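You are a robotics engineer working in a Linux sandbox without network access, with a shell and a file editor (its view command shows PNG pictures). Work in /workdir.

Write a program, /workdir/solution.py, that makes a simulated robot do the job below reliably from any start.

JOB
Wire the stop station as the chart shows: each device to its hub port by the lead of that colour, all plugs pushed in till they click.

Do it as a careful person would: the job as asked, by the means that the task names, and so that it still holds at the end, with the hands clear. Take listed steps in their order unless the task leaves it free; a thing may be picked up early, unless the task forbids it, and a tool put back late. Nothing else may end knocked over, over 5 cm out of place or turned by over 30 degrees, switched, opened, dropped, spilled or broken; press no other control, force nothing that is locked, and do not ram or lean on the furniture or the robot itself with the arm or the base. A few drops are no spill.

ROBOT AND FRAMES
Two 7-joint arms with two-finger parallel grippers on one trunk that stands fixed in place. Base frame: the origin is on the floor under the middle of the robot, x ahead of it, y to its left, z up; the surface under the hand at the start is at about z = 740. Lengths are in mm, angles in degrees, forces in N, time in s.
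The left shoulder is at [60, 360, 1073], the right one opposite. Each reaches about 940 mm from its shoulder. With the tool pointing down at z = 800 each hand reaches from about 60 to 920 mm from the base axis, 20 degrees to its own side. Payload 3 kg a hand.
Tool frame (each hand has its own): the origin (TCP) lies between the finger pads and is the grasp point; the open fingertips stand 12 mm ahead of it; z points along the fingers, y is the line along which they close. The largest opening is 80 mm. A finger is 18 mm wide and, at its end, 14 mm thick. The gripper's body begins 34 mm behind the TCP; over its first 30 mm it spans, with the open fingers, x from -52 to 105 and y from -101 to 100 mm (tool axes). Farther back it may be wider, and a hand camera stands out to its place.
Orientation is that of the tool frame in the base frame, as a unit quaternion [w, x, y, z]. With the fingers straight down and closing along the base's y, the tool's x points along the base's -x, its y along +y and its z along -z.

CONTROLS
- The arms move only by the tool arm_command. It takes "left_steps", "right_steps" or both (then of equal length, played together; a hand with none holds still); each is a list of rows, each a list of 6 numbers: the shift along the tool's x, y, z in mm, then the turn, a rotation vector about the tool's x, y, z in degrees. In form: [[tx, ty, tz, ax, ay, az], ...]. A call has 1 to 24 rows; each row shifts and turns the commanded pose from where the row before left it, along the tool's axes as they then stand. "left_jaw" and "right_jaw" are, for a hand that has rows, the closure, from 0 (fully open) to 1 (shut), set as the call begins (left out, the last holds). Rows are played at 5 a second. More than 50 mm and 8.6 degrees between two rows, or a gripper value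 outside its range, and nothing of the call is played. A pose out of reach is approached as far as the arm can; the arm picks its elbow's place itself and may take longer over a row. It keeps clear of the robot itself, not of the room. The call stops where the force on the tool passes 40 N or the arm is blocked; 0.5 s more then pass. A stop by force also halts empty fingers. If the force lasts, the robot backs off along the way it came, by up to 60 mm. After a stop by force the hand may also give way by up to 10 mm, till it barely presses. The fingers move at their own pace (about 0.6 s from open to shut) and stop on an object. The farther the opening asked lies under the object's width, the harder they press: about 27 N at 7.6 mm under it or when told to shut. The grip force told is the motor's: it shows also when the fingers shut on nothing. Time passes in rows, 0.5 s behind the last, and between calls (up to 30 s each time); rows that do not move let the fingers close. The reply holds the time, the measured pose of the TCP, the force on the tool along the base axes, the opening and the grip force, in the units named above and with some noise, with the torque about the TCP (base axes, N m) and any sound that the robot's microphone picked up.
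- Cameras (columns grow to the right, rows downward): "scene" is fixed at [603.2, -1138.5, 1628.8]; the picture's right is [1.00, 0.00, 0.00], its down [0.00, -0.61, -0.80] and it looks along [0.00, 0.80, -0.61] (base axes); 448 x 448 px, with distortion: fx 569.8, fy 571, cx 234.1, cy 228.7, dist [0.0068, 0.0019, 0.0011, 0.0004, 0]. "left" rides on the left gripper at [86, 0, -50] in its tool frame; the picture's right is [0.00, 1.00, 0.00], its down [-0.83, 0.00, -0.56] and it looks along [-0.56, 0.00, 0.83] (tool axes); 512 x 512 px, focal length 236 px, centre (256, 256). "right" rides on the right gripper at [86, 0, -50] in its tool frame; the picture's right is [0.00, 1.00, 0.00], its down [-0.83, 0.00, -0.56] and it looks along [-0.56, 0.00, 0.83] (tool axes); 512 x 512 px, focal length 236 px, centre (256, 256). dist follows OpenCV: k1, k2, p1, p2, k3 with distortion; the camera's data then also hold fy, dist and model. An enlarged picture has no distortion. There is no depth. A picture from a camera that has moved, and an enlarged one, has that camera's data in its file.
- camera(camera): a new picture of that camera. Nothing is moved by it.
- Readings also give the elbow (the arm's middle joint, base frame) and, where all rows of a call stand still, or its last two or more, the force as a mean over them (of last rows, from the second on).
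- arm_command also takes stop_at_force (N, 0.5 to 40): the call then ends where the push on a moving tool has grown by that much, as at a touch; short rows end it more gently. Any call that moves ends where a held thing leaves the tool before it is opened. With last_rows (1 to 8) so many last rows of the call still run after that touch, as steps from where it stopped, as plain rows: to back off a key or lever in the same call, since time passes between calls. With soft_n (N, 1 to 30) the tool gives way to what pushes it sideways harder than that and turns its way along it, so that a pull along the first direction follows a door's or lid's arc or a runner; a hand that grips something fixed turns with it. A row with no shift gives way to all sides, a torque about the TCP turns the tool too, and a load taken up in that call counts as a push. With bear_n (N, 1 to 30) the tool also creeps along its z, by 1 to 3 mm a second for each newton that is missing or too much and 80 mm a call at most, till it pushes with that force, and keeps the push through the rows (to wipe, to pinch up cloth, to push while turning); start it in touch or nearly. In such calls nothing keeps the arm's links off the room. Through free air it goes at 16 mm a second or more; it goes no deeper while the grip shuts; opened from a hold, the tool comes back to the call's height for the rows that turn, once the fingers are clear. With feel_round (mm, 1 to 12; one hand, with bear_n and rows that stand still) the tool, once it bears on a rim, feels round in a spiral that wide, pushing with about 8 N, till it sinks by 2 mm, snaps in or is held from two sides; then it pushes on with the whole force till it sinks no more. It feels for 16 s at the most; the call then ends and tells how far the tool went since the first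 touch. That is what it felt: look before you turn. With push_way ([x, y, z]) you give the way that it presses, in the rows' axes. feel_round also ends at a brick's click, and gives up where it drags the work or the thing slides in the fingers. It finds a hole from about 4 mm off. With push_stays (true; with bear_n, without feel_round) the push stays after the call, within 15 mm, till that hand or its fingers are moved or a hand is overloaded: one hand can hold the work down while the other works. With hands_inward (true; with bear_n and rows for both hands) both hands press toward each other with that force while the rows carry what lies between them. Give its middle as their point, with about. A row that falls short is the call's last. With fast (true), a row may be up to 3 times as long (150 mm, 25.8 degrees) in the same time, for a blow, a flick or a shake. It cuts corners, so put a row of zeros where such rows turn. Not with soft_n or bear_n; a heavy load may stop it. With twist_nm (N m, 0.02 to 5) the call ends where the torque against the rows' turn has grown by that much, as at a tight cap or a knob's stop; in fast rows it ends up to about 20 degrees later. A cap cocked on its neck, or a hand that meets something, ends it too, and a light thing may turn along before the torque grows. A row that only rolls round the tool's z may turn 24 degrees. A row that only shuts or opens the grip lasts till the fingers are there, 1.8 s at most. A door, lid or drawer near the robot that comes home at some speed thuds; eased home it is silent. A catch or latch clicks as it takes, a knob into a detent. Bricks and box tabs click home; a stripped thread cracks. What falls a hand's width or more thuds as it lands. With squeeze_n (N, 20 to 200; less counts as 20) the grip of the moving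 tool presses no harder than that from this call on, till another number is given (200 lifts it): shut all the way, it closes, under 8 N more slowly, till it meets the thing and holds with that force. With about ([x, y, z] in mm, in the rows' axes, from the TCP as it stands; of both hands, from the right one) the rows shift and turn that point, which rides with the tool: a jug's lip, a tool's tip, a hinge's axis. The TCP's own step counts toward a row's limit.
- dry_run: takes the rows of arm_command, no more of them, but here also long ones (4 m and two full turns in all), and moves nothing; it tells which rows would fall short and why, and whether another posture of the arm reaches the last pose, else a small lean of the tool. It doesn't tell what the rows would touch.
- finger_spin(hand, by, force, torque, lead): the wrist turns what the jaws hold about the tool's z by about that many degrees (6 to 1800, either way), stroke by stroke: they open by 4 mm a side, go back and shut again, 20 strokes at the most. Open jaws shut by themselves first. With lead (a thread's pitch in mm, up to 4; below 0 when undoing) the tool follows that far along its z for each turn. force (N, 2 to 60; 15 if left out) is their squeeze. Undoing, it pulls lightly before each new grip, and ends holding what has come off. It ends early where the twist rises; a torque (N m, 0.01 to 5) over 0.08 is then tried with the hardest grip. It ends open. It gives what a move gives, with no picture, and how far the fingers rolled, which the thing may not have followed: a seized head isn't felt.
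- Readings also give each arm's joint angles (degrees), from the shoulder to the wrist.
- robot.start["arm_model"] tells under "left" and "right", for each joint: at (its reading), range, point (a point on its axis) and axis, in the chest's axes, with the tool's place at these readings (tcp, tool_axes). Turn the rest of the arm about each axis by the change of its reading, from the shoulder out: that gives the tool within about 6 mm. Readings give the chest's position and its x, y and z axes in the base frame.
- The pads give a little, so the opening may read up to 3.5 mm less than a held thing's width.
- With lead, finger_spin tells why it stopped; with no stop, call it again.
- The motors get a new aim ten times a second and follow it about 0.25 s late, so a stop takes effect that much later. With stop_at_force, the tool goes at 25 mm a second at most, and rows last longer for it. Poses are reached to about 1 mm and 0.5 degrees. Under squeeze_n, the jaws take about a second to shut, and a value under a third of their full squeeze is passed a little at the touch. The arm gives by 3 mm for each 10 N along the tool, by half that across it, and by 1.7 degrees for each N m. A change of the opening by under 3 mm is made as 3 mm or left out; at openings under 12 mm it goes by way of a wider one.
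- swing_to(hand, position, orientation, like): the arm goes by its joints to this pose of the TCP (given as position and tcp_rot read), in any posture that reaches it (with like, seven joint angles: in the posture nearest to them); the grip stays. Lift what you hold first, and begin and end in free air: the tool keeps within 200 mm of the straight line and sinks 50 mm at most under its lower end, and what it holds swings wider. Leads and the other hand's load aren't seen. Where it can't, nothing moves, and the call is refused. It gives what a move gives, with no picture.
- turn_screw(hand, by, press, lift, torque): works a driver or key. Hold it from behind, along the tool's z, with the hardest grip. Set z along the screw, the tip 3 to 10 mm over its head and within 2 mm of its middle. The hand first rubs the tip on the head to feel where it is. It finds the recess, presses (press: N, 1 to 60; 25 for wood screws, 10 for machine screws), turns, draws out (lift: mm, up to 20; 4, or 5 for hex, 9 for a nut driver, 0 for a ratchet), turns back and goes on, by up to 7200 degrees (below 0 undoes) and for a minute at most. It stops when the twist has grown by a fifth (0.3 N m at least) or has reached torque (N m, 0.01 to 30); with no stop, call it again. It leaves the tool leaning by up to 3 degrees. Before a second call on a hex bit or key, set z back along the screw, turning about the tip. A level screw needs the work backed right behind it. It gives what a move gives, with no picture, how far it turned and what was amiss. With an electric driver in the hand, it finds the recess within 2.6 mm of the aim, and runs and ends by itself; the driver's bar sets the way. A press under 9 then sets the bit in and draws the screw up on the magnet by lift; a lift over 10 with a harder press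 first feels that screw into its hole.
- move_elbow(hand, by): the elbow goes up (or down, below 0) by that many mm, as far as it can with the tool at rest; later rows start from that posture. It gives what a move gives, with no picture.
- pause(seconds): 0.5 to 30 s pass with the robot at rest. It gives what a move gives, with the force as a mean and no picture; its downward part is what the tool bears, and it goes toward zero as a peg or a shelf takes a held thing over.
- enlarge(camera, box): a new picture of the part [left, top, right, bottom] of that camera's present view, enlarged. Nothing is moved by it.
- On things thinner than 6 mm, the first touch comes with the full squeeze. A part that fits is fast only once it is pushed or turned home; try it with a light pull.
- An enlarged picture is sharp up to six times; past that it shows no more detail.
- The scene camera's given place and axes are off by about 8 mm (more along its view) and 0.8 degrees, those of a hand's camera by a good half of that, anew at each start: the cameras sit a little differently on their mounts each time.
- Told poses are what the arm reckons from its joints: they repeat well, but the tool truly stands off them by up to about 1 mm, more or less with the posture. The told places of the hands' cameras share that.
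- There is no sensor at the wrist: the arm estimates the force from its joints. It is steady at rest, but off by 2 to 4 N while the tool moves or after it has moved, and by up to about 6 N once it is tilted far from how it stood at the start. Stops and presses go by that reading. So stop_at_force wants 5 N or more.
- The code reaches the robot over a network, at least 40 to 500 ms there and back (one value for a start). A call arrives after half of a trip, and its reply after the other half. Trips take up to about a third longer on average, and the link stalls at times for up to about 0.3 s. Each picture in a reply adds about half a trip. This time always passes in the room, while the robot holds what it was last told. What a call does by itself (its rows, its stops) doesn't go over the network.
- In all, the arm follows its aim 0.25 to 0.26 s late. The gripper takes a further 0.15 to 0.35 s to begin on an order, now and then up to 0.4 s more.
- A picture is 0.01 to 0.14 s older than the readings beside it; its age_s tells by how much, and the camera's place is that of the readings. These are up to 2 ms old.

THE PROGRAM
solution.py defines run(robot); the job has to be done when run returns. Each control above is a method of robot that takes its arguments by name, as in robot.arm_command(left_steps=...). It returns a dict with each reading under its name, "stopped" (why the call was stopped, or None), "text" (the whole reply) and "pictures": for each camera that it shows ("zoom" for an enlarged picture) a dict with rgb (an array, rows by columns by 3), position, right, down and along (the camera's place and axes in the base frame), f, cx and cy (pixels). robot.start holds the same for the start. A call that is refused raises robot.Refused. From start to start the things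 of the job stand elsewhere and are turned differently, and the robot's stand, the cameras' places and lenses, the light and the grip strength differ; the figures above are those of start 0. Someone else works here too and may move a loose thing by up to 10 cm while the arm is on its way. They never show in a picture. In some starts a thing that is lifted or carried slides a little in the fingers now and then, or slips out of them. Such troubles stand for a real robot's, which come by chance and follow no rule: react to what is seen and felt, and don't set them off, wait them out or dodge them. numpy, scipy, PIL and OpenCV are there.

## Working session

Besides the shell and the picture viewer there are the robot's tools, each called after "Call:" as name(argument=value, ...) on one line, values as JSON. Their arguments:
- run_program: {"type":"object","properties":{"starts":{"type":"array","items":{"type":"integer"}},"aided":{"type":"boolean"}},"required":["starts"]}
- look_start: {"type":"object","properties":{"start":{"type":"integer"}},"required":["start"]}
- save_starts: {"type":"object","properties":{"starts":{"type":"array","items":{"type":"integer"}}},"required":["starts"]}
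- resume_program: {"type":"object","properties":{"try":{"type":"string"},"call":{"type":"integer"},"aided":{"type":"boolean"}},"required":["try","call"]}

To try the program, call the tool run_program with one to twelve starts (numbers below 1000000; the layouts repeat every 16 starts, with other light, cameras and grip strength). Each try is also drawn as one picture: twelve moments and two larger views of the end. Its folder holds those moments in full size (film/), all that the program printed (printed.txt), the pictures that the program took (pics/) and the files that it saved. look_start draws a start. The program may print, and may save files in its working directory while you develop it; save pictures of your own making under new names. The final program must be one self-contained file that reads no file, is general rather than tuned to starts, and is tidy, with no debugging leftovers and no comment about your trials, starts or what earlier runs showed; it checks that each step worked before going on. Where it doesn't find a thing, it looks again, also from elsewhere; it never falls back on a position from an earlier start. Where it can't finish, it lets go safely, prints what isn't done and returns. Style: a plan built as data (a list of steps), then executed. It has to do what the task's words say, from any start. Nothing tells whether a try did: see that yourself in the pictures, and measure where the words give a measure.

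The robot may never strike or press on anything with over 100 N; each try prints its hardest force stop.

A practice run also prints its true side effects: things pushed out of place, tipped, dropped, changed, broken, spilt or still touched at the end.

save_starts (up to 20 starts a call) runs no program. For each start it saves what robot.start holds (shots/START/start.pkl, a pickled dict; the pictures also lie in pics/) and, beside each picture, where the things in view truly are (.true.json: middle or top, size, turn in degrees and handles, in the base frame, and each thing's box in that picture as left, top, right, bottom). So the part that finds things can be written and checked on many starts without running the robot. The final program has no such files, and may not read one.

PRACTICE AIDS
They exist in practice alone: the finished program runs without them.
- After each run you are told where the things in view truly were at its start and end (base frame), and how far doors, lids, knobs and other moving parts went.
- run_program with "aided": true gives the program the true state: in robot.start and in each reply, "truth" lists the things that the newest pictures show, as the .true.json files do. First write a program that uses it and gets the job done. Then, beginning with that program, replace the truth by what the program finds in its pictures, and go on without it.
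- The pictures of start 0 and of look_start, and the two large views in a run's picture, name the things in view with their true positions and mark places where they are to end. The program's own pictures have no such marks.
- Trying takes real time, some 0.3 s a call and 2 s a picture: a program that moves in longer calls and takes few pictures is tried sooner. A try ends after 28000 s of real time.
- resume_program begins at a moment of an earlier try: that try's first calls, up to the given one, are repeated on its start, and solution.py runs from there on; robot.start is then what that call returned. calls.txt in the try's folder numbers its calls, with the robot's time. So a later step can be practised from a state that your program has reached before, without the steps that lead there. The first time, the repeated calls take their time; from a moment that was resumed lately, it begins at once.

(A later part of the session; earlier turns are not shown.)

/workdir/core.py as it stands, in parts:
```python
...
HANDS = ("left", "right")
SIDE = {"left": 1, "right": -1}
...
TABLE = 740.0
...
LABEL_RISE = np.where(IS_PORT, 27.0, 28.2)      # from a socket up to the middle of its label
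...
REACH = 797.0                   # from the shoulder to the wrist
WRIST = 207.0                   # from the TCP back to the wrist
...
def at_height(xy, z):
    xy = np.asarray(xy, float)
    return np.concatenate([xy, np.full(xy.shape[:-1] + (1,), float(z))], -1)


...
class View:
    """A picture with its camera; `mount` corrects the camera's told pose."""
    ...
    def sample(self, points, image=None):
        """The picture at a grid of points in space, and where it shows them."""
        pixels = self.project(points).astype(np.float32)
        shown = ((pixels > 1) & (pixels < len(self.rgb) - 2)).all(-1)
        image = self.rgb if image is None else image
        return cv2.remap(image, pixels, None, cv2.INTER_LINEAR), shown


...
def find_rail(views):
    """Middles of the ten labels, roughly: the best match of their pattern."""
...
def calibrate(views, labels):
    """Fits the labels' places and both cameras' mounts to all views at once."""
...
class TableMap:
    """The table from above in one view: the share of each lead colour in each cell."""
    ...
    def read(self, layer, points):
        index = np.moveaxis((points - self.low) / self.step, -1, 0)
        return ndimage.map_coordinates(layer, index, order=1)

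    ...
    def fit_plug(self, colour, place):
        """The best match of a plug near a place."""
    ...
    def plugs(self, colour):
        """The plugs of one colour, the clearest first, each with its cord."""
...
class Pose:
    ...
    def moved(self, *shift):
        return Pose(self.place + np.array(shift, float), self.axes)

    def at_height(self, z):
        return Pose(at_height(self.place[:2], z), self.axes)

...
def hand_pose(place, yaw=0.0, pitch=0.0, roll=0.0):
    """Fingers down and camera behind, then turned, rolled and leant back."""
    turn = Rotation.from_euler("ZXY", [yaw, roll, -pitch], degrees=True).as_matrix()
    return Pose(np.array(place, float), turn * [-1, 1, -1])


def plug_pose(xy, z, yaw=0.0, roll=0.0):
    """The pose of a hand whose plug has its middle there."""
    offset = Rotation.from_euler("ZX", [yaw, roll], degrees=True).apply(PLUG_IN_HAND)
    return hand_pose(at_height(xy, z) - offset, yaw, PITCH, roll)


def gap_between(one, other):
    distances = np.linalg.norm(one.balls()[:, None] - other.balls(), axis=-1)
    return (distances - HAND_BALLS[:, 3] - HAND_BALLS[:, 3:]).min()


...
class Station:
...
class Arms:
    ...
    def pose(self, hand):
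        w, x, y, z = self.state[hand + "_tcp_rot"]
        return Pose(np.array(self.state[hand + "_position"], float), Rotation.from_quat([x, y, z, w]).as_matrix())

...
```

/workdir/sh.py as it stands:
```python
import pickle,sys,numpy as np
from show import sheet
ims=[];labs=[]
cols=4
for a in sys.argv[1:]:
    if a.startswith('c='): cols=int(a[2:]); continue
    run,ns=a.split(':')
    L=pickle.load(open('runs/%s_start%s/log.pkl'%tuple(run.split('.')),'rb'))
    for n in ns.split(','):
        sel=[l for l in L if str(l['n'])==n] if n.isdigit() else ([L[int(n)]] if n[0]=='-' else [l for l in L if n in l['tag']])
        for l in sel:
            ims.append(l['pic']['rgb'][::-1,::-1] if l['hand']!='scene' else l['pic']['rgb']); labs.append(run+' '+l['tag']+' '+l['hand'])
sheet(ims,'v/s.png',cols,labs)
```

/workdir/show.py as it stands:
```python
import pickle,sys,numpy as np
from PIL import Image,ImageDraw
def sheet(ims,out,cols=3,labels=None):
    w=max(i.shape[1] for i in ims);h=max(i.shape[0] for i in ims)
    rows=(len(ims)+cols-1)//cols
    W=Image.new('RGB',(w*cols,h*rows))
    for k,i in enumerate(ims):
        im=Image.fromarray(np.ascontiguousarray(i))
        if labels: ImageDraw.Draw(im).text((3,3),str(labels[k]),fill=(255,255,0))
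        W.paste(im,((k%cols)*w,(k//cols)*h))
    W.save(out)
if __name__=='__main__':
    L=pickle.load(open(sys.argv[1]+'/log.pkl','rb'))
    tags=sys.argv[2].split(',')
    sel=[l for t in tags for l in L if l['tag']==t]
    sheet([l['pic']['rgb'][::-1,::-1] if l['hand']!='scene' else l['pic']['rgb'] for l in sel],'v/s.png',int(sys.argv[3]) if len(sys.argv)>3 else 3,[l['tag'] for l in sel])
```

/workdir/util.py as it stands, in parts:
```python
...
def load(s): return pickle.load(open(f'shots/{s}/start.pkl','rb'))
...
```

```bash
cd /workdir && cat > kin.py <<'E'
import numpy as np,pickle
from scipy.spatial.transform import Rotation as R
from scipy import optimize
S=pickle.load(open('shots/0/start.pkl','rb'))
def fk(hand,q,model=None,chest=None):
    m=(model or S['arm_model'])[hand]; c=np.array(chest or S['chest position'])
    Rm=np.eye(3); t=np.zeros(3); pts=[];axs=[]
    for i in range(7):
        p=Rm@np.array(m['point'][i])+t; a=Rm@np.array(m['axis'][i]); a/=np.linalg.norm(a)
        pts.append(p+c);axs.append(a)
        r=R.from_rotvec(a*np.radians(q[i]-m['at'][i])).as_matrix()
        Rm=r@Rm; t=r@(t-p)+p
    return Rm@np.array(m['tcp'])+t+c, Rm@np.array(m['tool_axes']).T, np.array(pts), np.array(axs)
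def swivel(hand,q):
    _,_,p,_=fk(hand,q); s,e,w=p[1],p[3],p[4]
    u=(w-s)/np.linalg.norm(w-s); up=np.array([0,0,1.])-u[2]*u; up/=np.linalg.norm(up); left=np.cross(up,u)
    return np.degrees(np.arctan2((e-s)@left*(1 if hand=='left' else -1),(e-s)@up))
def ik(hand,pose,sw,q0):
    def f(q):
        p,A,_,_=fk(hand,q)
        return np.r_[p-pose.place,3*R.from_matrix(A.T@pose.axes).as_rotvec(degrees=True),swivel(hand,q)-sw]
    r=optimize.least_squares(f,q0); return r.x,np.abs(r.fun).max()
E
python3 - <<'E'
import pickle,numpy as np
from kin import *
np.set_printoptions(precision=0,suppress=True,linewidth=200)
for run in ['018_start6','018_start1']:
    L=pickle.load(open('runs/%s/log.pkl'%run,'rb')); print(run); last=None
    for l in L[:70]:
        s=l['state']
        if s['t']==last: continue
        last=s['t']
        print(l['tag'][:22].ljust(22),*['%s %s sw %4.0f %s'%(h[0],np.array(s[h+'_position']),swivel(h,s[h+'_joint angles']),np.array(s[h+'_joint angles'])) for h in('left','right')])
    if run=='018_start6': pass
E
```

```text
018_start6
2 survey               l [ 540.  221. 1010.] sw   -1 [  7.  -4.  10. 133.   1.  51.  16.] r [ 540. -220. 1009.] sw   -1 [  8.  -4.   8. 133.   1.  51.  16.]
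5 survey               l [555. 150. 910.] sw    0 [ 15.  10.   3. 139. -73.   9.  87.] r [ 555. -149.  911.] sw    0 [ 16.  10.   1. 139. -73.  10.  88.]
8 survey               l [639. 191. 900.] sw   10 [ -7.  24.  24. 115. -14.  44.  -4.] r [ 640. -190.  900.] sw    9 [ -6.  24.  23. 114. -13.  44.  -5.]
11 survey              l [681. 150. 846.] sw    1 [ 14.  32.   3. 116. -30.  15.  44.] r [ 680. -149.  845.] sw    1 [ 16.  32.   2. 116. -28.  14.  44.]
15 survey              l [630. 170. 866.] sw   -9 [ 42.  26. -20. 122. -59.  30.  92.] r [ 631. -169.  865.] sw  -10 [ 44.  26. -23. 122. -58.  28.  91.]
19 survey              l [ 499.  240. 1040.] sw    4 [ 32. -14. -16. 139.  -5.  55.  19.] r [ 500. -198. 1040.] sw    3 [ 36. -12. -15. 136.  -4.  55.  23.]
22 read_chart          l [ 605.  149. 1080.] sw   -0 [ 16.  -4.   2. 134. -74.  14.  86.] r [ 606. -151. 1081.] sw    0 [ 19.  -5.  -2. 134. -73.  14.  84.]
25 lay_out             l [ 504.  238. 1041.] sw    3 [ 28. -13. -13. 138.  -3.  55.  18.] r [ 504. -202. 1040.] sw    3 [ 32. -11. -12. 136.  -3.  55.  22.]
29 take_first_plug     l [ 485.  386. 1000.] sw    8 [ 21. -17. -25. 147. -10.  49.   4.] r [687. -29. 834.] sw  -13 [ 46.  42. -19. 103. -17.  20.  62.]
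35 take_second_plug    l [700.  21. 833.] sw   -8 [ 40.  42. -12. 103.   2.  11.  17.] r [ 604. -138.  788.] sw   -6 [ 26.  37.  -9. 132. -21. -23.  61.]
37 take_second_plug    l [707.   1. 834.] sw  -18 [ 52.  48. -24.  97.   4.  19.  38.] r [ 604. -139.  787.] sw   -6 [ 26.  37.  -9. 132. -21. -23.  61.]
40 take_second_plug    l [720.  -0. 767.] sw  -19 [ 49.  57. -22.  90.   6.  15.  39.] r [ 604. -138.  787.] sw   -6 [ 26.  37.  -9. 132. -21. -23.  61.]
52 lay_out             l [ 505.  237. 1040.] sw    7 [ 43. -14. -27. 138.  -8.  56.  22.] r [ 505. -202. 1040.] sw    3 [ 34. -11. -14. 136.  -3.  55.  22.]
55 lay_out             l [486. 402. 999.] sw   14 [ 36. -19. -41. 146. -16.  50.   6.] r [660. -19. 838.] sw   -5 [36. 42. -8. 93.  7. 46. 34.]
64 lay_out             l [ 504.  237. 1040.] sw    7 [ 43. -14. -27. 138.  -8.  55.  21.] r [ 504. -202. 1040.] sw    3 [ 32. -11. -12. 136.  -3.  55.  22.]
68 take_first_plug     l [ 485.  353. 1000.] sw   12 [ 37. -19. -36. 147. -15.  50.  12.] r [698. -62. 833.] sw  -13 [ 44.  42. -20. 104. -16.  19.  61.]
74 take_second_plug    l [705.  -2. 832.] sw  -14 [ 48.  46. -19.  98.  15.  14.  11.] r [ 616. -163.  787.] sw   -3 [ 18.  37.  -4. 132. -22. -23.  56.]
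77 take_second_plug    l [728. -11. 771.] sw  -25 [ 54.  61. -28.  86.  18.  18.  31.] r [ 616. -163.  787.] sw   -3 [ 18.  37.  -4. 132. -22. -23.  56.]
89 lay_out             l [ 505.  237. 1040.] sw   13 [ 59. -17. -42. 137. -14.  56.  26.] r [ 505. -202. 1040.] sw    3 [ 33. -11. -13. 136.  -3.  56.  22.]
93 take_first_plug     l [658. 172. 832.] sw   -5 [ 32.  32.  -9. 122.  48.   3. -40.] r [ 486. -255. 1000.] sw    4 [ 30. -14. -16. 144.  -5.  49.  18.]
99 take_second_plug    l [647. 309. 787.] sw   15 [-21.  36.  26. 122.  61.  15. -74.] r [638. 124. 835.] sw  -11 [ 55.  50. -15.  84. -18.  37.  79.]
106 plug_into_hub      l [702. -43. 793.] sw  -15 [ 51.  54. -19.  92.  34.  10.  14.] r [ 681. -281.  833.] sw   12 [-19.  34.  21. 125. -26.  -2.  25.]
113 plug_into_device   l [ 485.  240. 1001.] sw   12 [ 59. -17. -42. 144. -15.  50.  27.] r [ 700. -282.  792.] sw   11 [-14.  41.  16. 119. -26.  -4.  25.]
119 lay_out            l [ 505.  238. 1039.] sw   12 [ 59. -17. -42. 137. -14.  56.  26.] r [ 505. -202. 1040.] sw  -15 [-34. -18.  52. 135.  16.  57.   7.]
122 lay_out            l [545. 420. 838.] sw  -14 [  38.   21.  -42.  138.   30.   29. -119.] r [ 485. -240. 1000.] sw  -15 [-33. -19.  49. 143.  18.  51.   2.]
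132 lay_out            l [ 506.  238. 1041.] sw   12 [ 58. -17. -41. 137. -13.  56.  26.] r [ 505. -203. 1040.] sw  -15 [-33. -17.  50. 135.  16.  57.   7.]
136 take_first_plug    l [ 487.  743. 1001.] sw   24 [  71.  -24. -108.  117.  -28.   58.  -23.] r [558. 314. 832.] sw   31 [ 36.  69.  34.  58. -60.  46.  58.]
142 take_second_plug   l [539. 365. 831.] sw   15 [ 129.  -22. -137.  142.  -98.   20.  107.] r [569. 180. 787.] sw   31 [ 11.  61.  35.  92. -66.  10.  66.]
144 take_second_plug   l [564. 354. 834.] sw   18 [ 133.  -25. -134.  138.  -87.   31.  114.] r [569. 180. 788.] sw   31 [ 11.  61.  35.  92. -66.  10.  66.]
150 plug_into_hub      l [683. 232. 834.] sw   56 [ 125.  -65. -115.  116.  -98.   35.   70.] r [702.  -7. 793.] sw   20 [  3.  53.  25.  94. -67.  17.  79.]
157 plug_into_device   l [703. 201. 792.] sw   58 [ 133.  -71. -119.  108. -102.   35.   72.] r [ 485. -241. 1000.] sw  -21 [-43. -24.  58. 143.  25.  52.  -4.]
163 lay_out            l [ 505.  237. 1040.] sw   56 [ 99. -53. -72. 133. -51.  77.  54.] r [ 504. -203. 1040.] sw  -21 [-44. -22.  60. 135.  22.  59.   2.]
166 lay_out            l [ 486.  240. 1000.] sw   55 [ 97. -54. -74. 140. -54.  72.  56.] r [ 412. -198.  839.] sw    6 [-41.   7.  62. 158. -19.  20. -16.]
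175 lay_out            l [ 504.  237. 1040.] sw   55 [ 99. -53. -71. 134. -51.  77.  53.] r [ 506. -203. 1040.] sw  -21 [-44. -22.  61. 134.  22.  59.   2.]
179 take_first_plug    l [ 492. -190.  833.] sw  -29 [ 91.  49. -39. 103.  16.  24.  50.] r [ 484. -610.  999.] sw   -3 [-62.  -5.  31. 135.   4.  49. -33.]
185 take_second_plug   l [433. -66. 787.] sw   -2 [ 56.  36.  -2. 136.  17. -25.  42.] r [ 489. -245.  833.] sw    9 [ -30.   16.   35.  145. -111.   11.  112.]
192 plug_into_hub      l [682. 312. 833.] sw   14 [-25.  35.  24. 125. -28.  -2.  23.] r [702.  74. 793.] sw   55 [ -8.  75.  57.  82. -94.  42.  84.]
199 plug_into_device   l [703. 276. 792.] sw   11 [-14.  42.  16. 118. -26.  -4.  26.] r [ 485. -240. 1000.] sw   54 [-83.  53. 106. 140. -54.  72.  56.]
205 lay_out            l [ 505.  238. 1041.] sw  -17 [-38. -20.  51. 137.  19.  58.   1.] r [ 505. -203. 1040.] sw   52 [-76.  50. 107. 132. -49.  75.  56.]
208 lay_out            l [ 485.  240. 1000.] sw  -17 [-37. -20.  52. 143.  20.  51.  -0.] r [ 517. -322.  838.] sw   66 [-80.  67.  80. 138. -81.  66. -24.]
217 lay_out            l [ 505.  238. 1040.] sw  -17 [-37. -20.  50. 137.  18.  58.   1.] r [ 505. -202. 1040.] sw   50 [-77.  47. 107. 132. -47.  73.  55.]
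221 take_first_plug    l [ 579. -283.  833.] sw   30 [ 35.  68.  33.  58. -62.  52.  75.] r [ 484. -703.  999.] sw   70 [-116.   66.   97.  119.  -66.   85.    3.]
227 take_second_plug   l [ 532. -153.  787.] sw   19 [ 19.  51.  25. 100. -91.  11. 117.] r [ 569. -338.  834.] sw   69 [ -83.   72.   77.  140. -114.   57.   74.]
229 take_second_plug   l [ 532. -153.  787.] sw   19 [ 19.  51.  25. 100. -91.  10. 117.] r [ 597. -303.  833.] sw   70 [ -72.   72.   77.  135. -112.   65.   87.]
235 plug_into_hub      l [702. 117. 792.] sw   20 [ -9.  49.  26. 104. -73.  10.  77.] r [ 682. -132.  832.] sw   76 [ -48.   82.   75.  112. -109.   53.   76.]
242 plug_into_device   l [ 486.  290. 1001.] sw   29 [-107.   31.  118.  144.  -33.   56.   34.] r [ 701. -132.  793.] sw   72 [ -43.   82.   70.  106. -110.   48.   75.]
248 lay_out            l [ 505.  237. 1040.] sw   26 [-100.   27.  119.  136.  -27.   61.   36.] r [ 505. -202. 1040.] sw   68 [-71.  64. 108. 130. -59.  85.  63.]
251 lay_out            l [485. 404. 999.] sw   37 [-117.   38.  113.  144.  -40.   60.   24.] r [534. -16. 838.] sw   76 [-32.  79.  81. 113. -83.  77. -22.]
261 lay_out            l [ 505.  237. 1040.] sw   27 [-99.  28. 118. 136. -28.  60.  37.] r [ 505. -202. 1040.] sw   15 [-107.   18.  129.  135.  -16.   57.   32.]
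018_start1
2 survey               l [ 540.  220. 1010.] sw   -0 [ 12.  -4.   4. 133.   0.  51.  16.] r [ 540. -220. 1010.] sw   -1 [  8.  -4.   8. 133.   1.  51.  16.]
5 survey               l [563. 144. 910.] sw   -2 [ 27.  11.  -9. 137. -68.   8.  85.] r [ 563. -155.  910.] sw   -1 [ 22.  10.  -5. 138. -69.   8.  84.]
8 survey               l [648. 184. 900.] sw    8 [ -2.  25.  20. 113. -12.  44.  -6.] r [ 648. -197.  900.] sw    9 [ -6.  25.  23. 113. -13.  44.  -6.]
11 survey              l [688. 144. 846.] sw    0 [ 18.  33.   0. 114. -24.  16.  40.] r [ 688. -155.  845.] sw    1 [ 15.  32.   2. 115. -27.  15.  41.]
15 survey              l [638. 164. 865.] sw  -12 [ 48.  28. -27. 121. -54.  27.  89.] r [ 638. -176.  865.] sw  -10 [ 44.  27. -24. 122. -57.  28.  90.]
19 survey              l [ 507.  233. 1042.] sw    5 [ 37. -13. -21. 137.  -6.  55.  20.] r [ 507. -205. 1041.] sw    3 [ 35. -11. -16. 135.  -4.  55.  22.]
22 read_chart          l [ 605.  150. 1079.] sw    0 [ 22.  -4.  -4. 134. -74.  14.  86.] r [ 605. -150. 1080.] sw    0 [ 19.  -5.  -1. 134. -75.  14.  86.]
25 lay_out             l [ 504.  237. 1041.] sw    4 [ 34. -13. -18. 137.  -5.  56.  19.] r [ 504. -202. 1040.] sw    3 [ 32. -11. -12. 136.  -3.  55.  22.]
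29 take_first_plug     l [595.  71. 833.] sw  -12 [ 52.  30. -25. 125. -30.   9.  72.] r [ 483. -346. 1000.] sw    7 [ 23. -17. -21. 147.  -8.  49.   8.]
35 take_second_plug    l [519. 185. 787.] sw  -28 [ 79.  38. -48. 137. 134.  25. -70.] r [604.  20. 832.] sw  -11 [ 52.  36. -18. 116. -12.   7.  40.]
37 take_second_plug    l [519. 185. 787.] sw  -28 [ 79.  38. -48. 137. 134.  25. -70.] r [616.  35. 834.] sw  -18 [ 63.  41. -28. 109.  -7.  18.  59.]
43 plug_into_hub       l [700.  38. 792.] sw  -35 [ 67.  59. -41.  97.  82.  23. -22.] r [ 682. -207.  832.] sw    7 [ -0.  33.  12. 124.  -8.  -4.  19.]
50 plug_into_device    l [ 484.  239. 1000.] sw  -34 [ 126.   34. -112.  142.   37.   58.  -12.] r [ 701. -207.  793.] sw    7 [  1.  41.  10. 118.  -8.  -5.  19.]
56 lay_out             l [ 504.  237. 1040.] sw  -34 [ 124.   34. -114.  136.   34.   64.  -11.] r [ 504. -204. 1039.] sw   -6 [ -8. -12.  26. 136.   7.  55.  14.]
60 take_first_plug     l [ 524. -122.  834.] sw  -61 [106.  71. -66. 100.  51.  47.  55.] r [ 483. -532. 1002.] sw   -0 [-23. -10.   1. 141.   0.  49. -22.]
66 take_second_plug    l [415. -37. 787.] sw  -40 [114.  55. -47. 127. 100.   5.  19.] r [ 548. -170.  832.] sw    6 [  8.  22.  17. 145.  21. -11. -28.]
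73 plug_into_hub       l [681. 310. 831.] sw   13 [-23.  34.  24. 126. -15.  -3.  12.] r [701.  73. 792.] sw   -7 [42. 54. -9. 89.  3. 10. 39.]
80 plug_into_device    l [699. 276. 792.] sw   11 [-11.  40.  16. 120. -14.  -5.  15.] r [ 485. -240. 1000.] sw    3 [ 28. -13. -12. 144.  -4.  49.  19.]
86 lay_out             l [ 504.  236. 1040.] sw  -11 [-24. -16.  38. 137.  12.  56.   6.] r [ 504. -203. 1040.] sw    2 [ 29. -11.  -9. 136.  -2.  55.  22.]
89 lay_out             l [ 484.  240. 1001.] sw  -11 [-23. -16.  38. 144.  13.  50.   6.] r [ 498. -289.  839.] sw   -2 [ 24.  10. -14. 148.   7.  22. -86.]
98 lay_out             l [ 503.  237. 1040.] sw  -12 [-25. -17.  39. 138.  12.  56.   6.] r [ 503. -202. 1040.] sw    1 [ 23. -11.  -4. 136.  -1.  55.  21.]
101 lay_out            l [ 484.  240. 1000.] sw  -11 [-24. -16.  40. 144.  14.  50.   5.] r [ 591. -298.  838.] sw   -3 [ 14.  21.  -7. 130.   5.  29.  -6.]
110 lay_out            l [ 504.  237. 1040.] sw  -11 [-24. -16.  38. 137.  12.  56.   6.] r [ 505. -203. 1040.] sw    0 [ 21. -11.  -2. 136.  -0.  55.  20.]
113 lay_out            l [484. 240. 999.] sw  -11 [-23. -16.  39. 144.  14.  49.   5.] r [ 469. -297.  839.] sw   -1 [ 19.   6. -10. 154.   3.  20. -82.]
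122 lay_out            l [ 503.  237. 1040.] sw  -11 [-24. -16.  38. 138.  12.  56.   6.] r [ 505. -203. 1040.] sw   -0 [ 17. -11.   2. 136.   0.  55.  19.]
125 lay_out            l [ 484.  241. 1000.] sw  -11 [-24. -16.  40. 144.  13.  50.   6.] r [ 461. -301.  838.] sw   -1 [ 16.   6.  -7. 155.   2.  20. -96.]
134 lay_out            l [ 503.  237. 1040.] sw  -11 [-25. -16.  39. 138.  12.  56.   6.] r [ 505. -203. 1040.] sw   -2 [  9. -11.  10. 136.   2.  55.  18.]
138 take_first_plug    l [ 583. -274.  832.] sw   27 [ 37.  67.  29.  58. -60.  54.  81.] r [ 484. -694. 1001.] sw   -1 [-15.   4. -23. 126.   2.  51. -40.]
144 take_second_plug   l [ 498. -160.  788.] sw  -18 [ 68.  46. -24. 110. -46.  -3. 118.] r [ 587. -324.  834.] sw   10 [-14.  23.  26. 140.  52. -11. -57.]
146 take_second_plug   l [ 498. -160.  788.] sw  -19 [ 70.  46. -26. 110. -46.  -4. 119.] r [ 606. -273.  834.] sw   -1 [ 21.  25.  -2. 135.  57.  -6. -43.]
151 carry_to_rail      l [ 498. -160.  803.] sw  -17 [ 68.  44. -24. 111. -46.  -3. 118.] r [ 618. -262.  794.] sw    5 [ 12.  34.  10. 120.  97. -10. -87.]
167 lay_out            l [ 504.  237. 1040.] sw    2 [ 26. -13. -10. 137.  -3.  56.  18.] r [ 503. -204. 1040.] sw    4 [ 38. -12. -18. 136.  -4.  55.  23.]
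171 take_first_plug    l [ 583. -276.  832.] sw   -5 [ 56.  61.  -5.  64. -21.  39.  61.] r [ 484. -699.  998.] sw   -6 [ 17.   7. -56. 125.   8.  52. -45.]
177 take_second_plug   l [ 444. -116.  787.] sw  -30 [ 97.  48. -41. 125.   4.  -1. 101.] r [ 582. -242.  833.] sw   -4 [ 31.  23. -10. 132.  88.   7. -94.]
179 take_second_plug   l [ 444. -116.  787.] sw  -30 [ 97.  48. -41. 125.   4.  -2. 101.] r [ 574. -188.  832.] sw   -3 [ 36.  24.  -8. 131.  86.   1. -79.]
184 carry_to_rail      l [ 444. -115.  816.] sw  -30 [100.  44. -44. 127.   8.   1.  97.] r [ 588. -177.  811.] sw   -4 [ 36.  30.  -8. 126.  90.   0. -82.]
188 lay_out            l [ 444. -116.  830.] sw  -29 [102.  42. -45. 128.   8.   2.  96.] r [ 588. -176.  861.] sw   -6 [ 44.  22. -16. 133.  68.   3. -59.]
193 lay_out            l [ 436. -114.  846.] sw  -29 [105.  40. -48. 129.   8.   3.  96.] r [ 588. -177.  876.] sw   -7 [ 48.  20. -20. 135.  62.   4. -54.]
```

```bash
cd /workdir && cat >> kin.py <<'E'
def segd(a,b,c,d):
    t=np.linspace(0,1,15)[:,None]; P=a+(b-a)*t; Q=c+(d-c)*t
    return np.linalg.norm(P[:,None]-Q,axis=-1).min()
def parts(hand,q):
    p,A,pts,ax=fk(hand,q); z=A[:,2]; f=p-207*z
    return dict(up=(pts[1],pts[3]),fore=(pts[3],pts[4]),j6=(pts[4]-50*ax[5],pts[4]+50*ax[5]),link=(pts[4],f),fl=(f-50*z,p-110*z))
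def near(ql,qr):
    a,b=parts('left',ql),parts('right',qr)
    return sorted((round(segd(*a[i],*b[j])),i,j) for i in a for j in b)[:3]
def jac(hand,q):
    p,A,pts,ax=fk(hand,q)
    return p,A,np.vstack([np.cross(ax,p-pts).T/1000,ax.T*0.3])
def track(hand,q,pose,n=40):
    from scipy.spatial.transform import Slerp
    q=np.array(q,float); p0,A0,_=jac(hand,q); sl=Slerp([0,1],R.from_matrix([A0,pose.axes])); qs=[]
    for s in np.linspace(0,1,n+1)[1:]:
        for _ in range(2):
            p,A,J=jac(hand,q)
            e=np.r_[(p0+(pose.place-p0)*s-p)/1000,0.3*(sl(s)*R.from_matrix(A).inv()).as_rotvec()]
            q+=np.degrees(J.T@np.linalg.solve(J@J.T+1e-5*np.eye(6),e))
        qs.append(q.copy())
    return np.array(qs)
E
python3 - <<'E'
import pickle,numpy as np
from kin import *
from core import *
np.set_printoptions(precision=0,suppress=True,linewidth=200)
def st(run,n):
    return [l['state'] for l in pickle.load(open('runs/%s/log.pkl'%run,'rb')) if l['n']>=n][0]
def pose(s,h):
    w,x,y,z=s[h+'_tcp_rot']; return Pose(np.array(s[h+'_position']),R.from_quat([x,y,z,w]).as_matrix())
for run,n in [('018_start0',69),('018_start11',200),('018_start1',151),('018_start1',184),('018_start6',35),('018_start6',99)]:
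    s=st(run,n); print(run,n,np.array(s['left_joint angles']),np.array(s['right_joint angles']),near(s['left_joint angles'],s['right_joint angles']),round(gap_between(pose(s,'left'),pose(s,'right'))))
for run,a,b,h in [('018_start6',25,29,'right'),('018_start6',89,93,'left'),('018_start6',132,136,'right'),('018_start6',175,179,'left'),('018_start6',217,221,'right'),('018_start6',248,251,'right')]:
    s,t=st(run,a),st(run,b); q=track(h,s[h+'_joint angles'],pose(t,h))[-1]; print(q,np.array(t[h+'_joint angles']))
E
```

```text
018_start0 69 [ 35.  31. -26. 147.  11. -15.  30.] [ 48.  43.  -6. 106. -66.  -6. 108.] [(167, 'j6', 'fl'), (197, 'j6', 'link'), (201, 'fl', 'fl')] 36
018_start11 200 [ 72.  46. -25. 109. -43.  -1. 119.] [ 20.  30. -19. 142. -20. -17.  29.] [(168, 'fl', 'j6'), (185, 'link', 'j6'), (199, 'fl', 'fl')] 36
018_start1 151 [ 68.  44. -24. 111. -46.  -3. 118.] [ 12.  34.  10. 120.  97. -10. -87.] [(90, 'fl', 'j6'), (115, 'link', 'j6'), (122, 'fl', 'fore')] 18
018_start1 184 [100.  44. -44. 127.   8.   1.  97.] [ 36.  30.  -8. 126.  90.   0. -82.] [(88, 'fl', 'j6'), (111, 'link', 'j6'), (117, 'fl', 'fore')] 17
018_start6 35 [ 40.  42. -12. 103.   2.  11.  17.] [ 26.  37.  -9. 132. -21. -23.  61.] [(224, 'j6', 'fl'), (227, 'fl', 'fl'), (229, 'j6', 'link')] 23
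018_start6 99 [-21.  36.  26. 122.  61.  15. -74.] [ 55.  50. -15.  84. -18.  37.  79.] [(165, 'j6', 'fl'), (165, 'j6', 'link'), (187, 'fore', 'fl')] 22
[ 46.  42. -18. 103. -18.  20.  63.] [ 46.  42. -19. 103. -17.  20.  62.]
[ 32.  32.  -9. 122.  46.   2. -39.] [ 32.  32.  -9. 122.  48.   3. -40.]
[ 36.  69.  35.  59. -61.  46.  58.] [ 36.  69.  34.  58. -60.  46.  58.]
[ 190.  -58. -124.   97.  -87.   59.  101.] [ 91.  49. -39. 103.  16.  24.  50.]
[-116.   66.   97.  119.  -66.   84.    3.] [-116.   66.   97.  119.  -66.   85.    3.]
[-32.  79.  80. 113. -83.  77. -22.] [-32.  79.  81. 113. -83.  77. -22.]
```

```bash
cd /workdir && cat > t11.py <<'E'
import pickle,numpy as np,sys
from kin import *
from core import *
np.set_printoptions(precision=0,suppress=True,linewidth=200)
rng={h:np.array(S['arm_model'][h]['range']) for h in HANDS}
def margin(h,qs): 
    m=np.minimum(qs-rng[h][:,0],rng[h][:,1]-qs).min(0); return m.min(),m.argmin()+1
face=770
for sw in (40,60,75):
    home={h:ik(h,hand_pose([face-240,SIDE[h]*220,1040]),sw,np.array([-77,47,107,132,-47,73,55.]))[0] for h in HANDS}
    print('SW',sw,home['left'])
    for x in (450,550,700):
      for y in (-300,-150,0):
        out=[]
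        for yaw in (-40,0,40):
            for h in HANDS:
                P=plug_pose([x,y],747.5,yaw)
                if REACH-np.linalg.norm(P.place-WRIST*P.axes[:,2]-[60,360*SIDE[h],1073])<5: out.append('      --       '); continue
                qs=track(h,home[h],P.moved(0,0,100),20); qs=np.vstack([qs,track(h,qs[-1],P,5)])
                m,j=margin(h,qs)
                out.append('%s%4.0f j%d s%3.0f w%3.0f'%(h[0],m,j,swivel(h,qs[-1]),qs[-1][5]))
        print(x,str(y).rjust(4),' | '.join(out))
E
python3 t11.py
```

```text
SW 40 [-80.  38. 105. 130. -40.  67.  46.]
450 -300 l  30 j2 s 41 w 37 | r  -6 j7 s-44 w-22 | l  17 j7 s 37 w 56 | r  15 j7 s 42 w 37 |       --        | r  16 j4 s 56 w 28
450 -150 l  38 j7 s 37 w 30 | r  18 j7 s-26 w  2 | l   4 j7 s 32 w 47 | r  -3 j7 s 32 w 38 | l -20 j7 s 32 w 64 | r  23 j4 s 47 w 29
450    0 l  32 j4 s 39 w 28 | r -26 j7 s 28 w 54 | l  -3 j7 s 30 w 40 | r  -3 j7 s 30 w 40 | l -26 j7 s 28 w 54 | r  32 j4 s 39 w 28
550 -300 l  21 j2 s 46 w 39 | r -10 j7 s 29 w 42 | l  19 j2 s 40 w 58 | r  25 j7 s 39 w 31 |       --        | r  30 j4 s 52 w 23
550 -150 l  35 j2 s 41 w 30 | r -15 j7 s 28 w 47 | l  17 j7 s 35 w 46 | r  12 j7 s 33 w 34 | l  -9 j7 s 34 w 65 | r  35 j4 s 45 w 23
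550    0 l  40 j4 s 40 w 25 | r -15 j7 s 31 w 55 | l  11 j7 s 32 w 39 | r  11 j7 s 32 w 39 | l -15 j7 s 31 w 55 | r  40 j4 s 40 w 25
700 -300       --        | r   9 j7 s 31 w 42 |       --        | r  42 j2 s 38 w 27 |       --        | r  29 j2 s 54 w 26
700 -150 l  19 j2 s 50 w 36 | r   4 j7 s 32 w 49 | l  23 j2 s 40 w 49 | r  37 j7 s 36 w 32 |       --        | r  31 j2 s 49 w 25
700    0 l  28 j2 s 47 w 29 | r   5 j7 s 34 w 58 | l  35 j7 s 37 w 39 | r  35 j7 s 37 w 39 | l   5 j7 s 34 w 58 | r  28 j2 s 47 w 29
SW 60 [-73.  56. 105. 128. -55.  80.  56.]
450 -300 l  21 j2 s 58 w 48 | r -16 j7 s 46 w 58 | l  16 j7 s 51 w 64 | r  13 j4 s 62 w 51 |       --        | r  15 j4 s 75 w 42
450 -150 l  29 j2 s 57 w 45 | r -27 j7 s 41 w 59 | l   5 j7 s 48 w 59 | r   8 j7 s 52 w 54 | l -22 j7 s 44 w 71 | r  22 j4 s 67 w 44
450    0 l  30 j2 s 61 w 45 | r -27 j7 s 41 w 64 | l   1 j7 s 48 w 55 | r   1 j7 s 48 w 55 | l -27 j7 s 41 w 64 | r  30 j2 s 61 w 45
550 -300 l  13 j2 s 62 w 47 | r  -6 j7 s 48 w 57 | l  14 j2 s 54 w 63 | r  30 j4 s 61 w 48 |       --        | r  19 j2 s 73 w 41
550 -150 l  23 j2 s 60 w 43 | r -14 j7 s 44 w 60 | l  17 j7 s 51 w 57 | r  20 j7 s 54 w 51 | l -10 j7 s 47 w 72 | r  23 j2 s 67 w 41
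550    0 l  25 j2 s 62 w 42 | r -16 j7 s 45 w 65 | l  14 j7 s 51 w 53 | r  14 j7 s 51 w 53 | l -16 j7 s 45 w 65 | r  25 j2 s 62 w 42
700 -300       --        | r  10 j7 s 50 w 56 |       --        | r  26 j2 s 60 w 44 |       --        | r  14 j2 s 74 w 41
700 -150 l  11 j2 s 66 w 44 | r   4 j7 s 48 w 61 | l  16 j2 s 56 w 56 | r  28 j2 s 56 w 47 |       --        | r  17 j2 s 69 w 40
700    0 l  16 j2 s 66 w 41 | r   4 j7 s 49 w 67 | l  25 j2 s 55 w 51 | r  25 j2 s 55 w 51 | l   4 j7 s 49 w 67 | r  16 j2 s 66 w 41
SW 75 [-68.  70. 107. 127. -64.  91.  61.]
450 -300 l  12 j2 s 71 w 56 | r  -9 j7 s 64 w 73 | l  16 j7 s 63 w 70 | r  11 j4 s 77 w 61 |       --        | r   9 j2 s 88 w 52
450 -150 l  17 j2 s 72 w 56 | r -23 j7 s 58 w 74 | l   7 j7 s 63 w 69 | r  16 j7 s 69 w 66 | l -23 j7 s 57 w 80 | r  14 j2 s 82 w 54
450    0 l  17 j2 s 76 w 56 | r -27 j7 s 56 w 76 | l   6 j7 s 64 w 68 | r   6 j7 s 64 w 68 | l -27 j7 s 56 w 76 | r  17 j2 s 76 w 56
550 -300 l   7 j2 s 75 w 53 | r  -0 j7 s 65 w 71 | l  10 j2 s 66 w 68 | r  18 j2 s 76 w 59 |       --        | r   6 j2 s 88 w 52
550 -150 l  12 j2 s 74 w 53 | r -12 j7 s 61 w 73 | l  19 j7 s 65 w 66 | r  22 j2 s 70 w 63 | l -11 j7 s 59 w 80 | r  10 j2 s 82 w 52
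550    0 l  13 j2 s 77 w 53 | r -15 j7 s 59 w 76 | l  18 j7 s 66 w 65 | r  18 j7 s 66 w 65 | l -15 j7 s 59 w 76 | r  13 j2 s 77 w 53
700 -300       --        | r  13 j7 s 66 w 68 |       --        | r  13 j2 s 76 w 55 |       --        | r   2 j2 s 88 w 52
700 -150 l   4 j2 s 79 w 50 | r   5 j7 s 63 w 71 | l  10 j2 s 69 w 62 | r  16 j2 s 72 w 58 |       --        | r   5 j2 s 83 w 50
700    0 l   7 j2 s 80 w 50 | r   4 j7 s 62 w 75 | l  16 j2 s 69 w 60 | r  16 j2 s 69 w 60 | l   4 j7 s 62 w 75 | r   7 j2 s 80 w 50
```

```bash
cd /workdir && awk '/^26 /,/^41 /' runs/018_start6/trace.txt | grep -v camera | cut -c1-200 | head -40; grep -m1 "^  # 7" runs/018_start6/trace.txt; python3 - <<'E'
import json
for t in json.load(open('shots/6/pics/000_scene.true.json')) if False else []: print(t)
import glob
f=glob.glob('shots/6/**/*scene*.true.json',recursive=True)[0]
d=json.load(open(f))
for t in (d if isinstance(d,list) else d.get('things',d)):
    if 'plug' not in t['name'] and 'lead' not in t['name']: print({k:v for k,v in t.items() if k!='box'})
E
python3 sh.py c=3 018.6:37,40,77 018.4:90,96,97
```

```text
  # 
      0.1 blue take right 0.0 Lplug(721,17,-14 deg,0.90) Rplug(709,-34,-13 deg,0.95) aside[ 604. -138.  787.]
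      0.9 white take left 0.0 Lplug(681,166,-20 deg,0.92) Rplug(663,117,-20 deg,0.91) aside[651. 311. 787.]
      1.4 yellow take left 0.1 Lplug(604,-190,-0 deg,0.97) Rplug(602,-242,-1 deg,0.94) aside[528. -63. 787.]
      7.7 red drag right 6.0 [ 518. -331.] -> [[428.0, -331.0], [338.0, -331.0]] 
      yellow ['plug(604,-190,-0 deg,0.97)44', 'plug(602,-242,-1 deg,0.94)44'] buried 0
      green ['plug(721,330,-23 deg,0.95)44', 'plug(740,379,-22 deg,0.94)44'] buried 0
      red ['plug(712,-305,2 deg,0.91)44', 'plug(712,-358,1 deg,0.89)44'] buried 0
      blue ['plug(709,-34,-13 deg,0.95)44', 'plug(721,17,-14 deg,0.90)44'] buried 0
      white ['plug(681,166,-20 deg,0.92)17', 'plug(663,117,-20 deg,0.91)26'] buried 0
  # take_first_plug
27 t 32.1 l [485.0, 386.4, 1000.4] F [-0.4, -0.1, 1.9] w 80.0   
27 t 32.1 r [703.0, -33.8, 876.5] F [0.1, -0.3, 2.8] w 28.8   
28 t 33.2 r [686.9, -29.2, 833.8] F [-0.2, 1.2, 1.9] w 28.8   
  # plug(709,-34,-13 deg,0.95) plug(705,-33,-13 deg,0.89) plug(718,17,-13 deg,0.87)
30 t 35.9 r [697.4, -32.1, 771.3] F [-1.4, -0.4, 2.5] w 28.8   
31 t 38.0 r [699.0, -31.0, 756.3] F [0.0, 0.2, 2.8] w 28.8   
32 t 39.4 r [698.9, -31.0, 756.2] F [0.0, 0.2, 2.9] w 13.8  held [10.5 -0.5 -8.2] tilt 90  
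33 t 43.1 r [604.3, -138.7, 787.3] F [-0.4, -0.1, 2.4] w 13.8  held [10.3 -0.1 -8.8] tilt 90  
  # take_second_plug
34 t 46.6 l [699.5, 21.1, 833.1] F [-0.2, -1.5, 0.9] w 29.0   
  # plug(721,17,-14 deg,0.90) plug(728,2,4 deg,0.80)
36 t 48.6 l [706.8, 0.9, 834.0] F [-0.1, 0.9, 0.4] w 29.0   
  # plug(728,2,4 deg,0.80) plug(726,1,4 deg,0.80)
38 t 51.0 l [719.0, 0.9, 772.3] F [-0.6, -0.9, 1.5] w 29.0   
39 t 53.4 l [719.5, -0.0, 766.6] F [-0.1, -1.3, 1.2] w 29.0  stopped in row 8 (left hand): the force on the tool changed by as much as was asked; the commanded pose now lies on the row's line, as far 
  # 744.9232275567501 [745.1  35.2 785. ] 402.0
```

View /workdir/v/s.png

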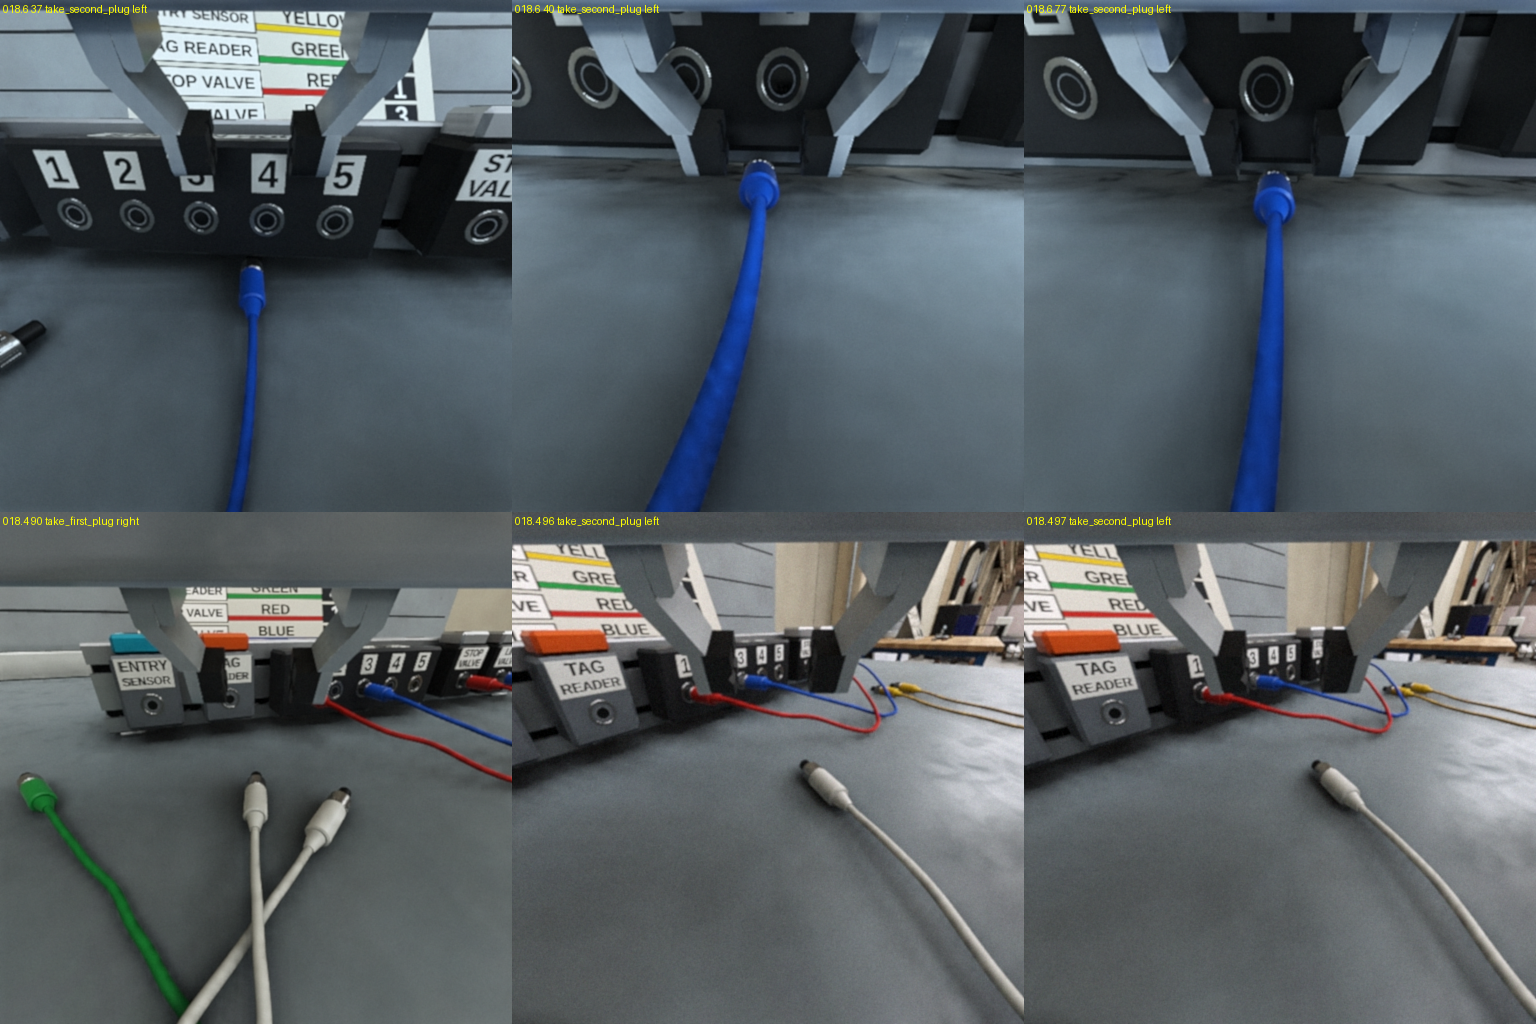

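```bash
cd /workdir && cat util.py | head -60; cat t8.py; awk '/^85 /,/^100 /' runs/018_start4/trace.txt | grep -v camera | cut -c1-200 | head -30
```

```text
import pickle,json,numpy as np
from scipy.spatial.transform import Rotation as Rot
np.set_printoptions(precision=2,suppress=True,linewidth=160)
def qR(q): return Rot.from_quat([q[1],q[2],q[3],q[0]]).as_matrix()
def load(s): return pickle.load(open(f'shots/{s}/start.pkl','rb'))
def truth(s): return json.load(open(f'shots/{s}/pics/000_left.true.json'))['things']
def ray(p,u,v):
    d=np.array(p['along'])+np.array(p['right'])*(u-p['cx'])/p['f']+np.array(p['down'])*(v-p['cy'])/p.get('fy',p['f'])
    return np.array(p['position'],float),d/np.linalg.norm(d)
def proj(p,X):
    d=np.asarray(X,float)-np.array(p['position'])
    z=d@np.array(p['along'])
    return np.stack([p['cx']+p['f']*(d@np.array(p['right']))/z,p['cy']+p.get('fy',p['f'])*(d@np.array(p['down']))/z],-1)
def tri(rays):
    A=np.zeros((3,3));b=np.zeros(3)
    for o,d in rays:
        M=np.eye(3)-np.outer(d,d);A+=M;b+=M@o
    X=np.linalg.solve(A,b)
    return X,[round(float(np.linalg.norm(np.cross(X-o,d))),2) for o,d in rays]
import pickle,sys,os
os.chdir('/workdir'); exec(open('core.py').read())
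np.set_printoptions(precision=1,suppress=True,linewidth=200)
for run in sys.argv[1:]:
    L=pickle.load(open('runs/%s_start%s/log.pkl'%tuple(run.split('.')),'rb'))
    V=[View(l['pic'],l['hand'],np.zeros(6)) for l in L if 'survey' in l['tag']]
    mounts,lab=calibrate(V,find_rail(V[:2]))
    st=Station(lab-np.outer(LABEL_RISE,[0,0,1]),lab[:,0].mean()-345)
    print(run,st.face)
    for l in L:
        if 'take' in l['tag'] and l['truth']:
            v=View(l['pic'],l['hand'],mounts[l['hand']]); tcp=np.array(l['state'][l['hand']+'_position'])
            if tcp[2]<820: continue
            t=min([t for t in l['truth'] if 'plug' in t['name']],key=lambda t:np.linalg.norm(t['centre'][:2]-tcp[:2]-[20,0]))
            c=np.array(t['centre'][:2])
            m=TableMap(v,st,c-140,c+140,1.0)
            p=min(m.plugs(t['name'].split()[0]),key=lambda p:np.linalg.norm(p.place-c),default=None)
            if p: print(l['tag'],t['name'],c,t['yaw'],'err',turned(p.place-c,-p.yaw),wrap(p.yaw-t['yaw']-90,180).round(1),round(p.score,2),'cam',(v.place-at_height(c,747)).round())
85 t 126.8 l [504.7, 237.5, 1039.5] F [-0.4, 1.1, 0.1] w 79.8   
85 t 126.8 r [504.3, -202.0, 1040.6] F [1.3, 1.2, -0.7] w 79.5   
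  # 
      3.1 white take right 2.4 Lplug(593,172,-52 deg,0.89) Rplug(624,209,-18 deg,0.93) aside[401. 102. 787.]
      5.2 yellow drag right 4.4 [ 425. -143.] -> [[404.0, -137.0], [382.0, -131.0]]
      31.6 green drag left 11.4 [518. 314.] -> [[419.0, 372.0], [312.0, 404.0]] 
      yellow ['plug(600,-235,-22 deg,0.96)44', 'plug(620,-187,-22 deg,0.95)44'] buried 0
      green ['plug(678,356,33 deg,0.93)41', 'plug(648,398,33 deg,0.91)43'] buried 5
      white ['plug(624,209,-18 deg,0.93)44', 'plug(593,172,-52 deg,0.89)44'] buried 0
  # take_first_plug
88 t 131.8 l [486.6, 629.7, 999.8] F [-1.0, -1.2, 1.0] w 79.8   
88 t 131.8 r [617.3, 211.1, 877.2] F [-2.0, 0.5, -0.2] w 28.6   
89 t 132.8 r [603.0, 215.6, 832.5] F [-1.1, 1.6, -0.4] w 28.6   
  # plug(624,209,-18 deg,0.93) plug(625,209,-19 deg,0.85) plug(594,171,-53 deg,0.82)
91 t 134.8 r [617.5, 211.5, 772.8] F [-1.0, 1.6, 0.9] w 28.6   
92 t 136.9 r [618.6, 211.6, 755.5] F [-0.9, 1.5, 1.5] w 28.6   
93 t 138.3 r [618.6, 211.7, 755.5] F [-0.9, 1.6, 1.6] w 13.6  held [ 6.6  0.4 -7.5] tilt 90  
94 t 146.0 r [401.1, 100.9, 787.4] F [-0.5, 1.5, -0.4] w 13.8  held [ 7.5  0.  -8. ] tilt 90  
  # take_second_plug
95 t 149.2 l [578.8, 188.2, 834.9] F [-1.8, 0.1, -0.6] w 29.0   
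  # plug(593,172,-52 deg,0.89)
  # TROUBLE take_second_plug the white plug is not seen 
99 t 150.8 l [578.7, 188.2, 835.0] F [-1.7, 0.5, -0.6] w 25.9   
100 t 152.1 l [560.5, 212.1, 898.0] F [-1.2, 0.7, -0.9] w 25.9   
```

```bash
cd /workdir && cat > lg.py <<'E'
import pickle,os,sys
os.chdir('/workdir'); exec(open('core.py').read())
np.set_printoptions(precision=1,suppress=True,linewidth=200)
def load(run):
    d='runs/%s_start%s'%tuple(run.split('.'))
    L=pickle.load(open(d+'/log.pkl','rb'))
    if not os.path.exists(d+'/cal.pkl'):
        V=[View(l['pic'],l['hand'],np.zeros(6)) for l in L if 'survey' in l['tag']]
        pickle.dump(calibrate(V[:10],find_rail(V[:2])),open(d+'/cal.pkl','wb'))
    mounts,lab=pickle.load(open(d+'/cal.pkl','rb'))
    st=Station(lab-np.outer(LABEL_RISE,[0,0,1]),lab[:,0].mean()-342)
    for l in L:
        if l['hand']!='scene': l['view']=View(l['pic'],l['hand'],mounts[l['hand']])
    return L,st
def at(L,n): return [l for l in L if l['n']==n][0]
def pose_of(l,h=None):
    h=h or l['hand']; s=l['state']; w,x,y,z=s[h+'_tcp_rot']; return Pose(np.array(s[h+'_position']),Rotation.from_quat([x,y,z,w]).as_matrix())
def top(a): return np.ascontiguousarray(a[::-1,::-1])
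E
python3 - <<'E'
exec(open('lg.py').read())
L,st=load('018.4')
ims=[]
for n in (90,96,120,145):
    l=at(L,n); print(n,[(t['centre'],t['yaw']) for t in l['truth'] if t['name']=='white plug'])
    c=pose_of(l).place[:2]+10
    m=TableMap(l['view'],st,c-140,c+140,1.0)
    rgb,_=l['view'].sample(at_height(m.grid,TABLE+2.5))
    ims.append(np.vstack([top(rgb),top(np.dstack([m.shares['white']*255]*2+[m.black*255]))]))
    print([(p.place,p.yaw,p.score) for p in m.plugs('white')])
    for t in l['truth']:
        if t['name']=='white plug' and t['centre'][2]<755: p=m.fit_plug('white',np.array(t['centre'][:2])-[5,0]); print(' fit',p.place,p.yaw,p.score)
cv2.imwrite('v/s.png',np.hstack(ims)[...,::-1].astype(np.uint8))
E
```

```text
90 [([625.0, 210.0, 747.0], 72.0), ([593.0, 172.0, 748.0], 37.0)]
[(array([624.7, 208.8]), np.float64(-18.544799226735904), np.float64(0.8474242687225342)), (array([594. , 171.6]), np.float64(-52.56054054921975), np.float64(0.8173627257347107))]
 fit [624.6 208.8] -18.604759655859993 0.8458455204963684
 fit [594.7 170.8] -52.84431851324746 0.8128215074539185
96 [([409.0, 99.0, 779.0], 55.0), ([578.0, 129.0, 748.0], 59.0)]
[]
 fit [561.5 139.5] 121.67668676197604 0.5100622177124023
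120 [([403.0, 0.0, 779.0], 55.0), ([565.0, 82.0, 748.0], 65.0)]
[]
 fit [553.4  84.8] 136.12908588662793 0.5177181959152222
145 [([385.0, -28.0, 779.0], 56.0), ([526.0, 72.0, 748.0], 75.0)]
[]
 fit [518.   71.7] 133.1091524970006 0.4373372197151184
```

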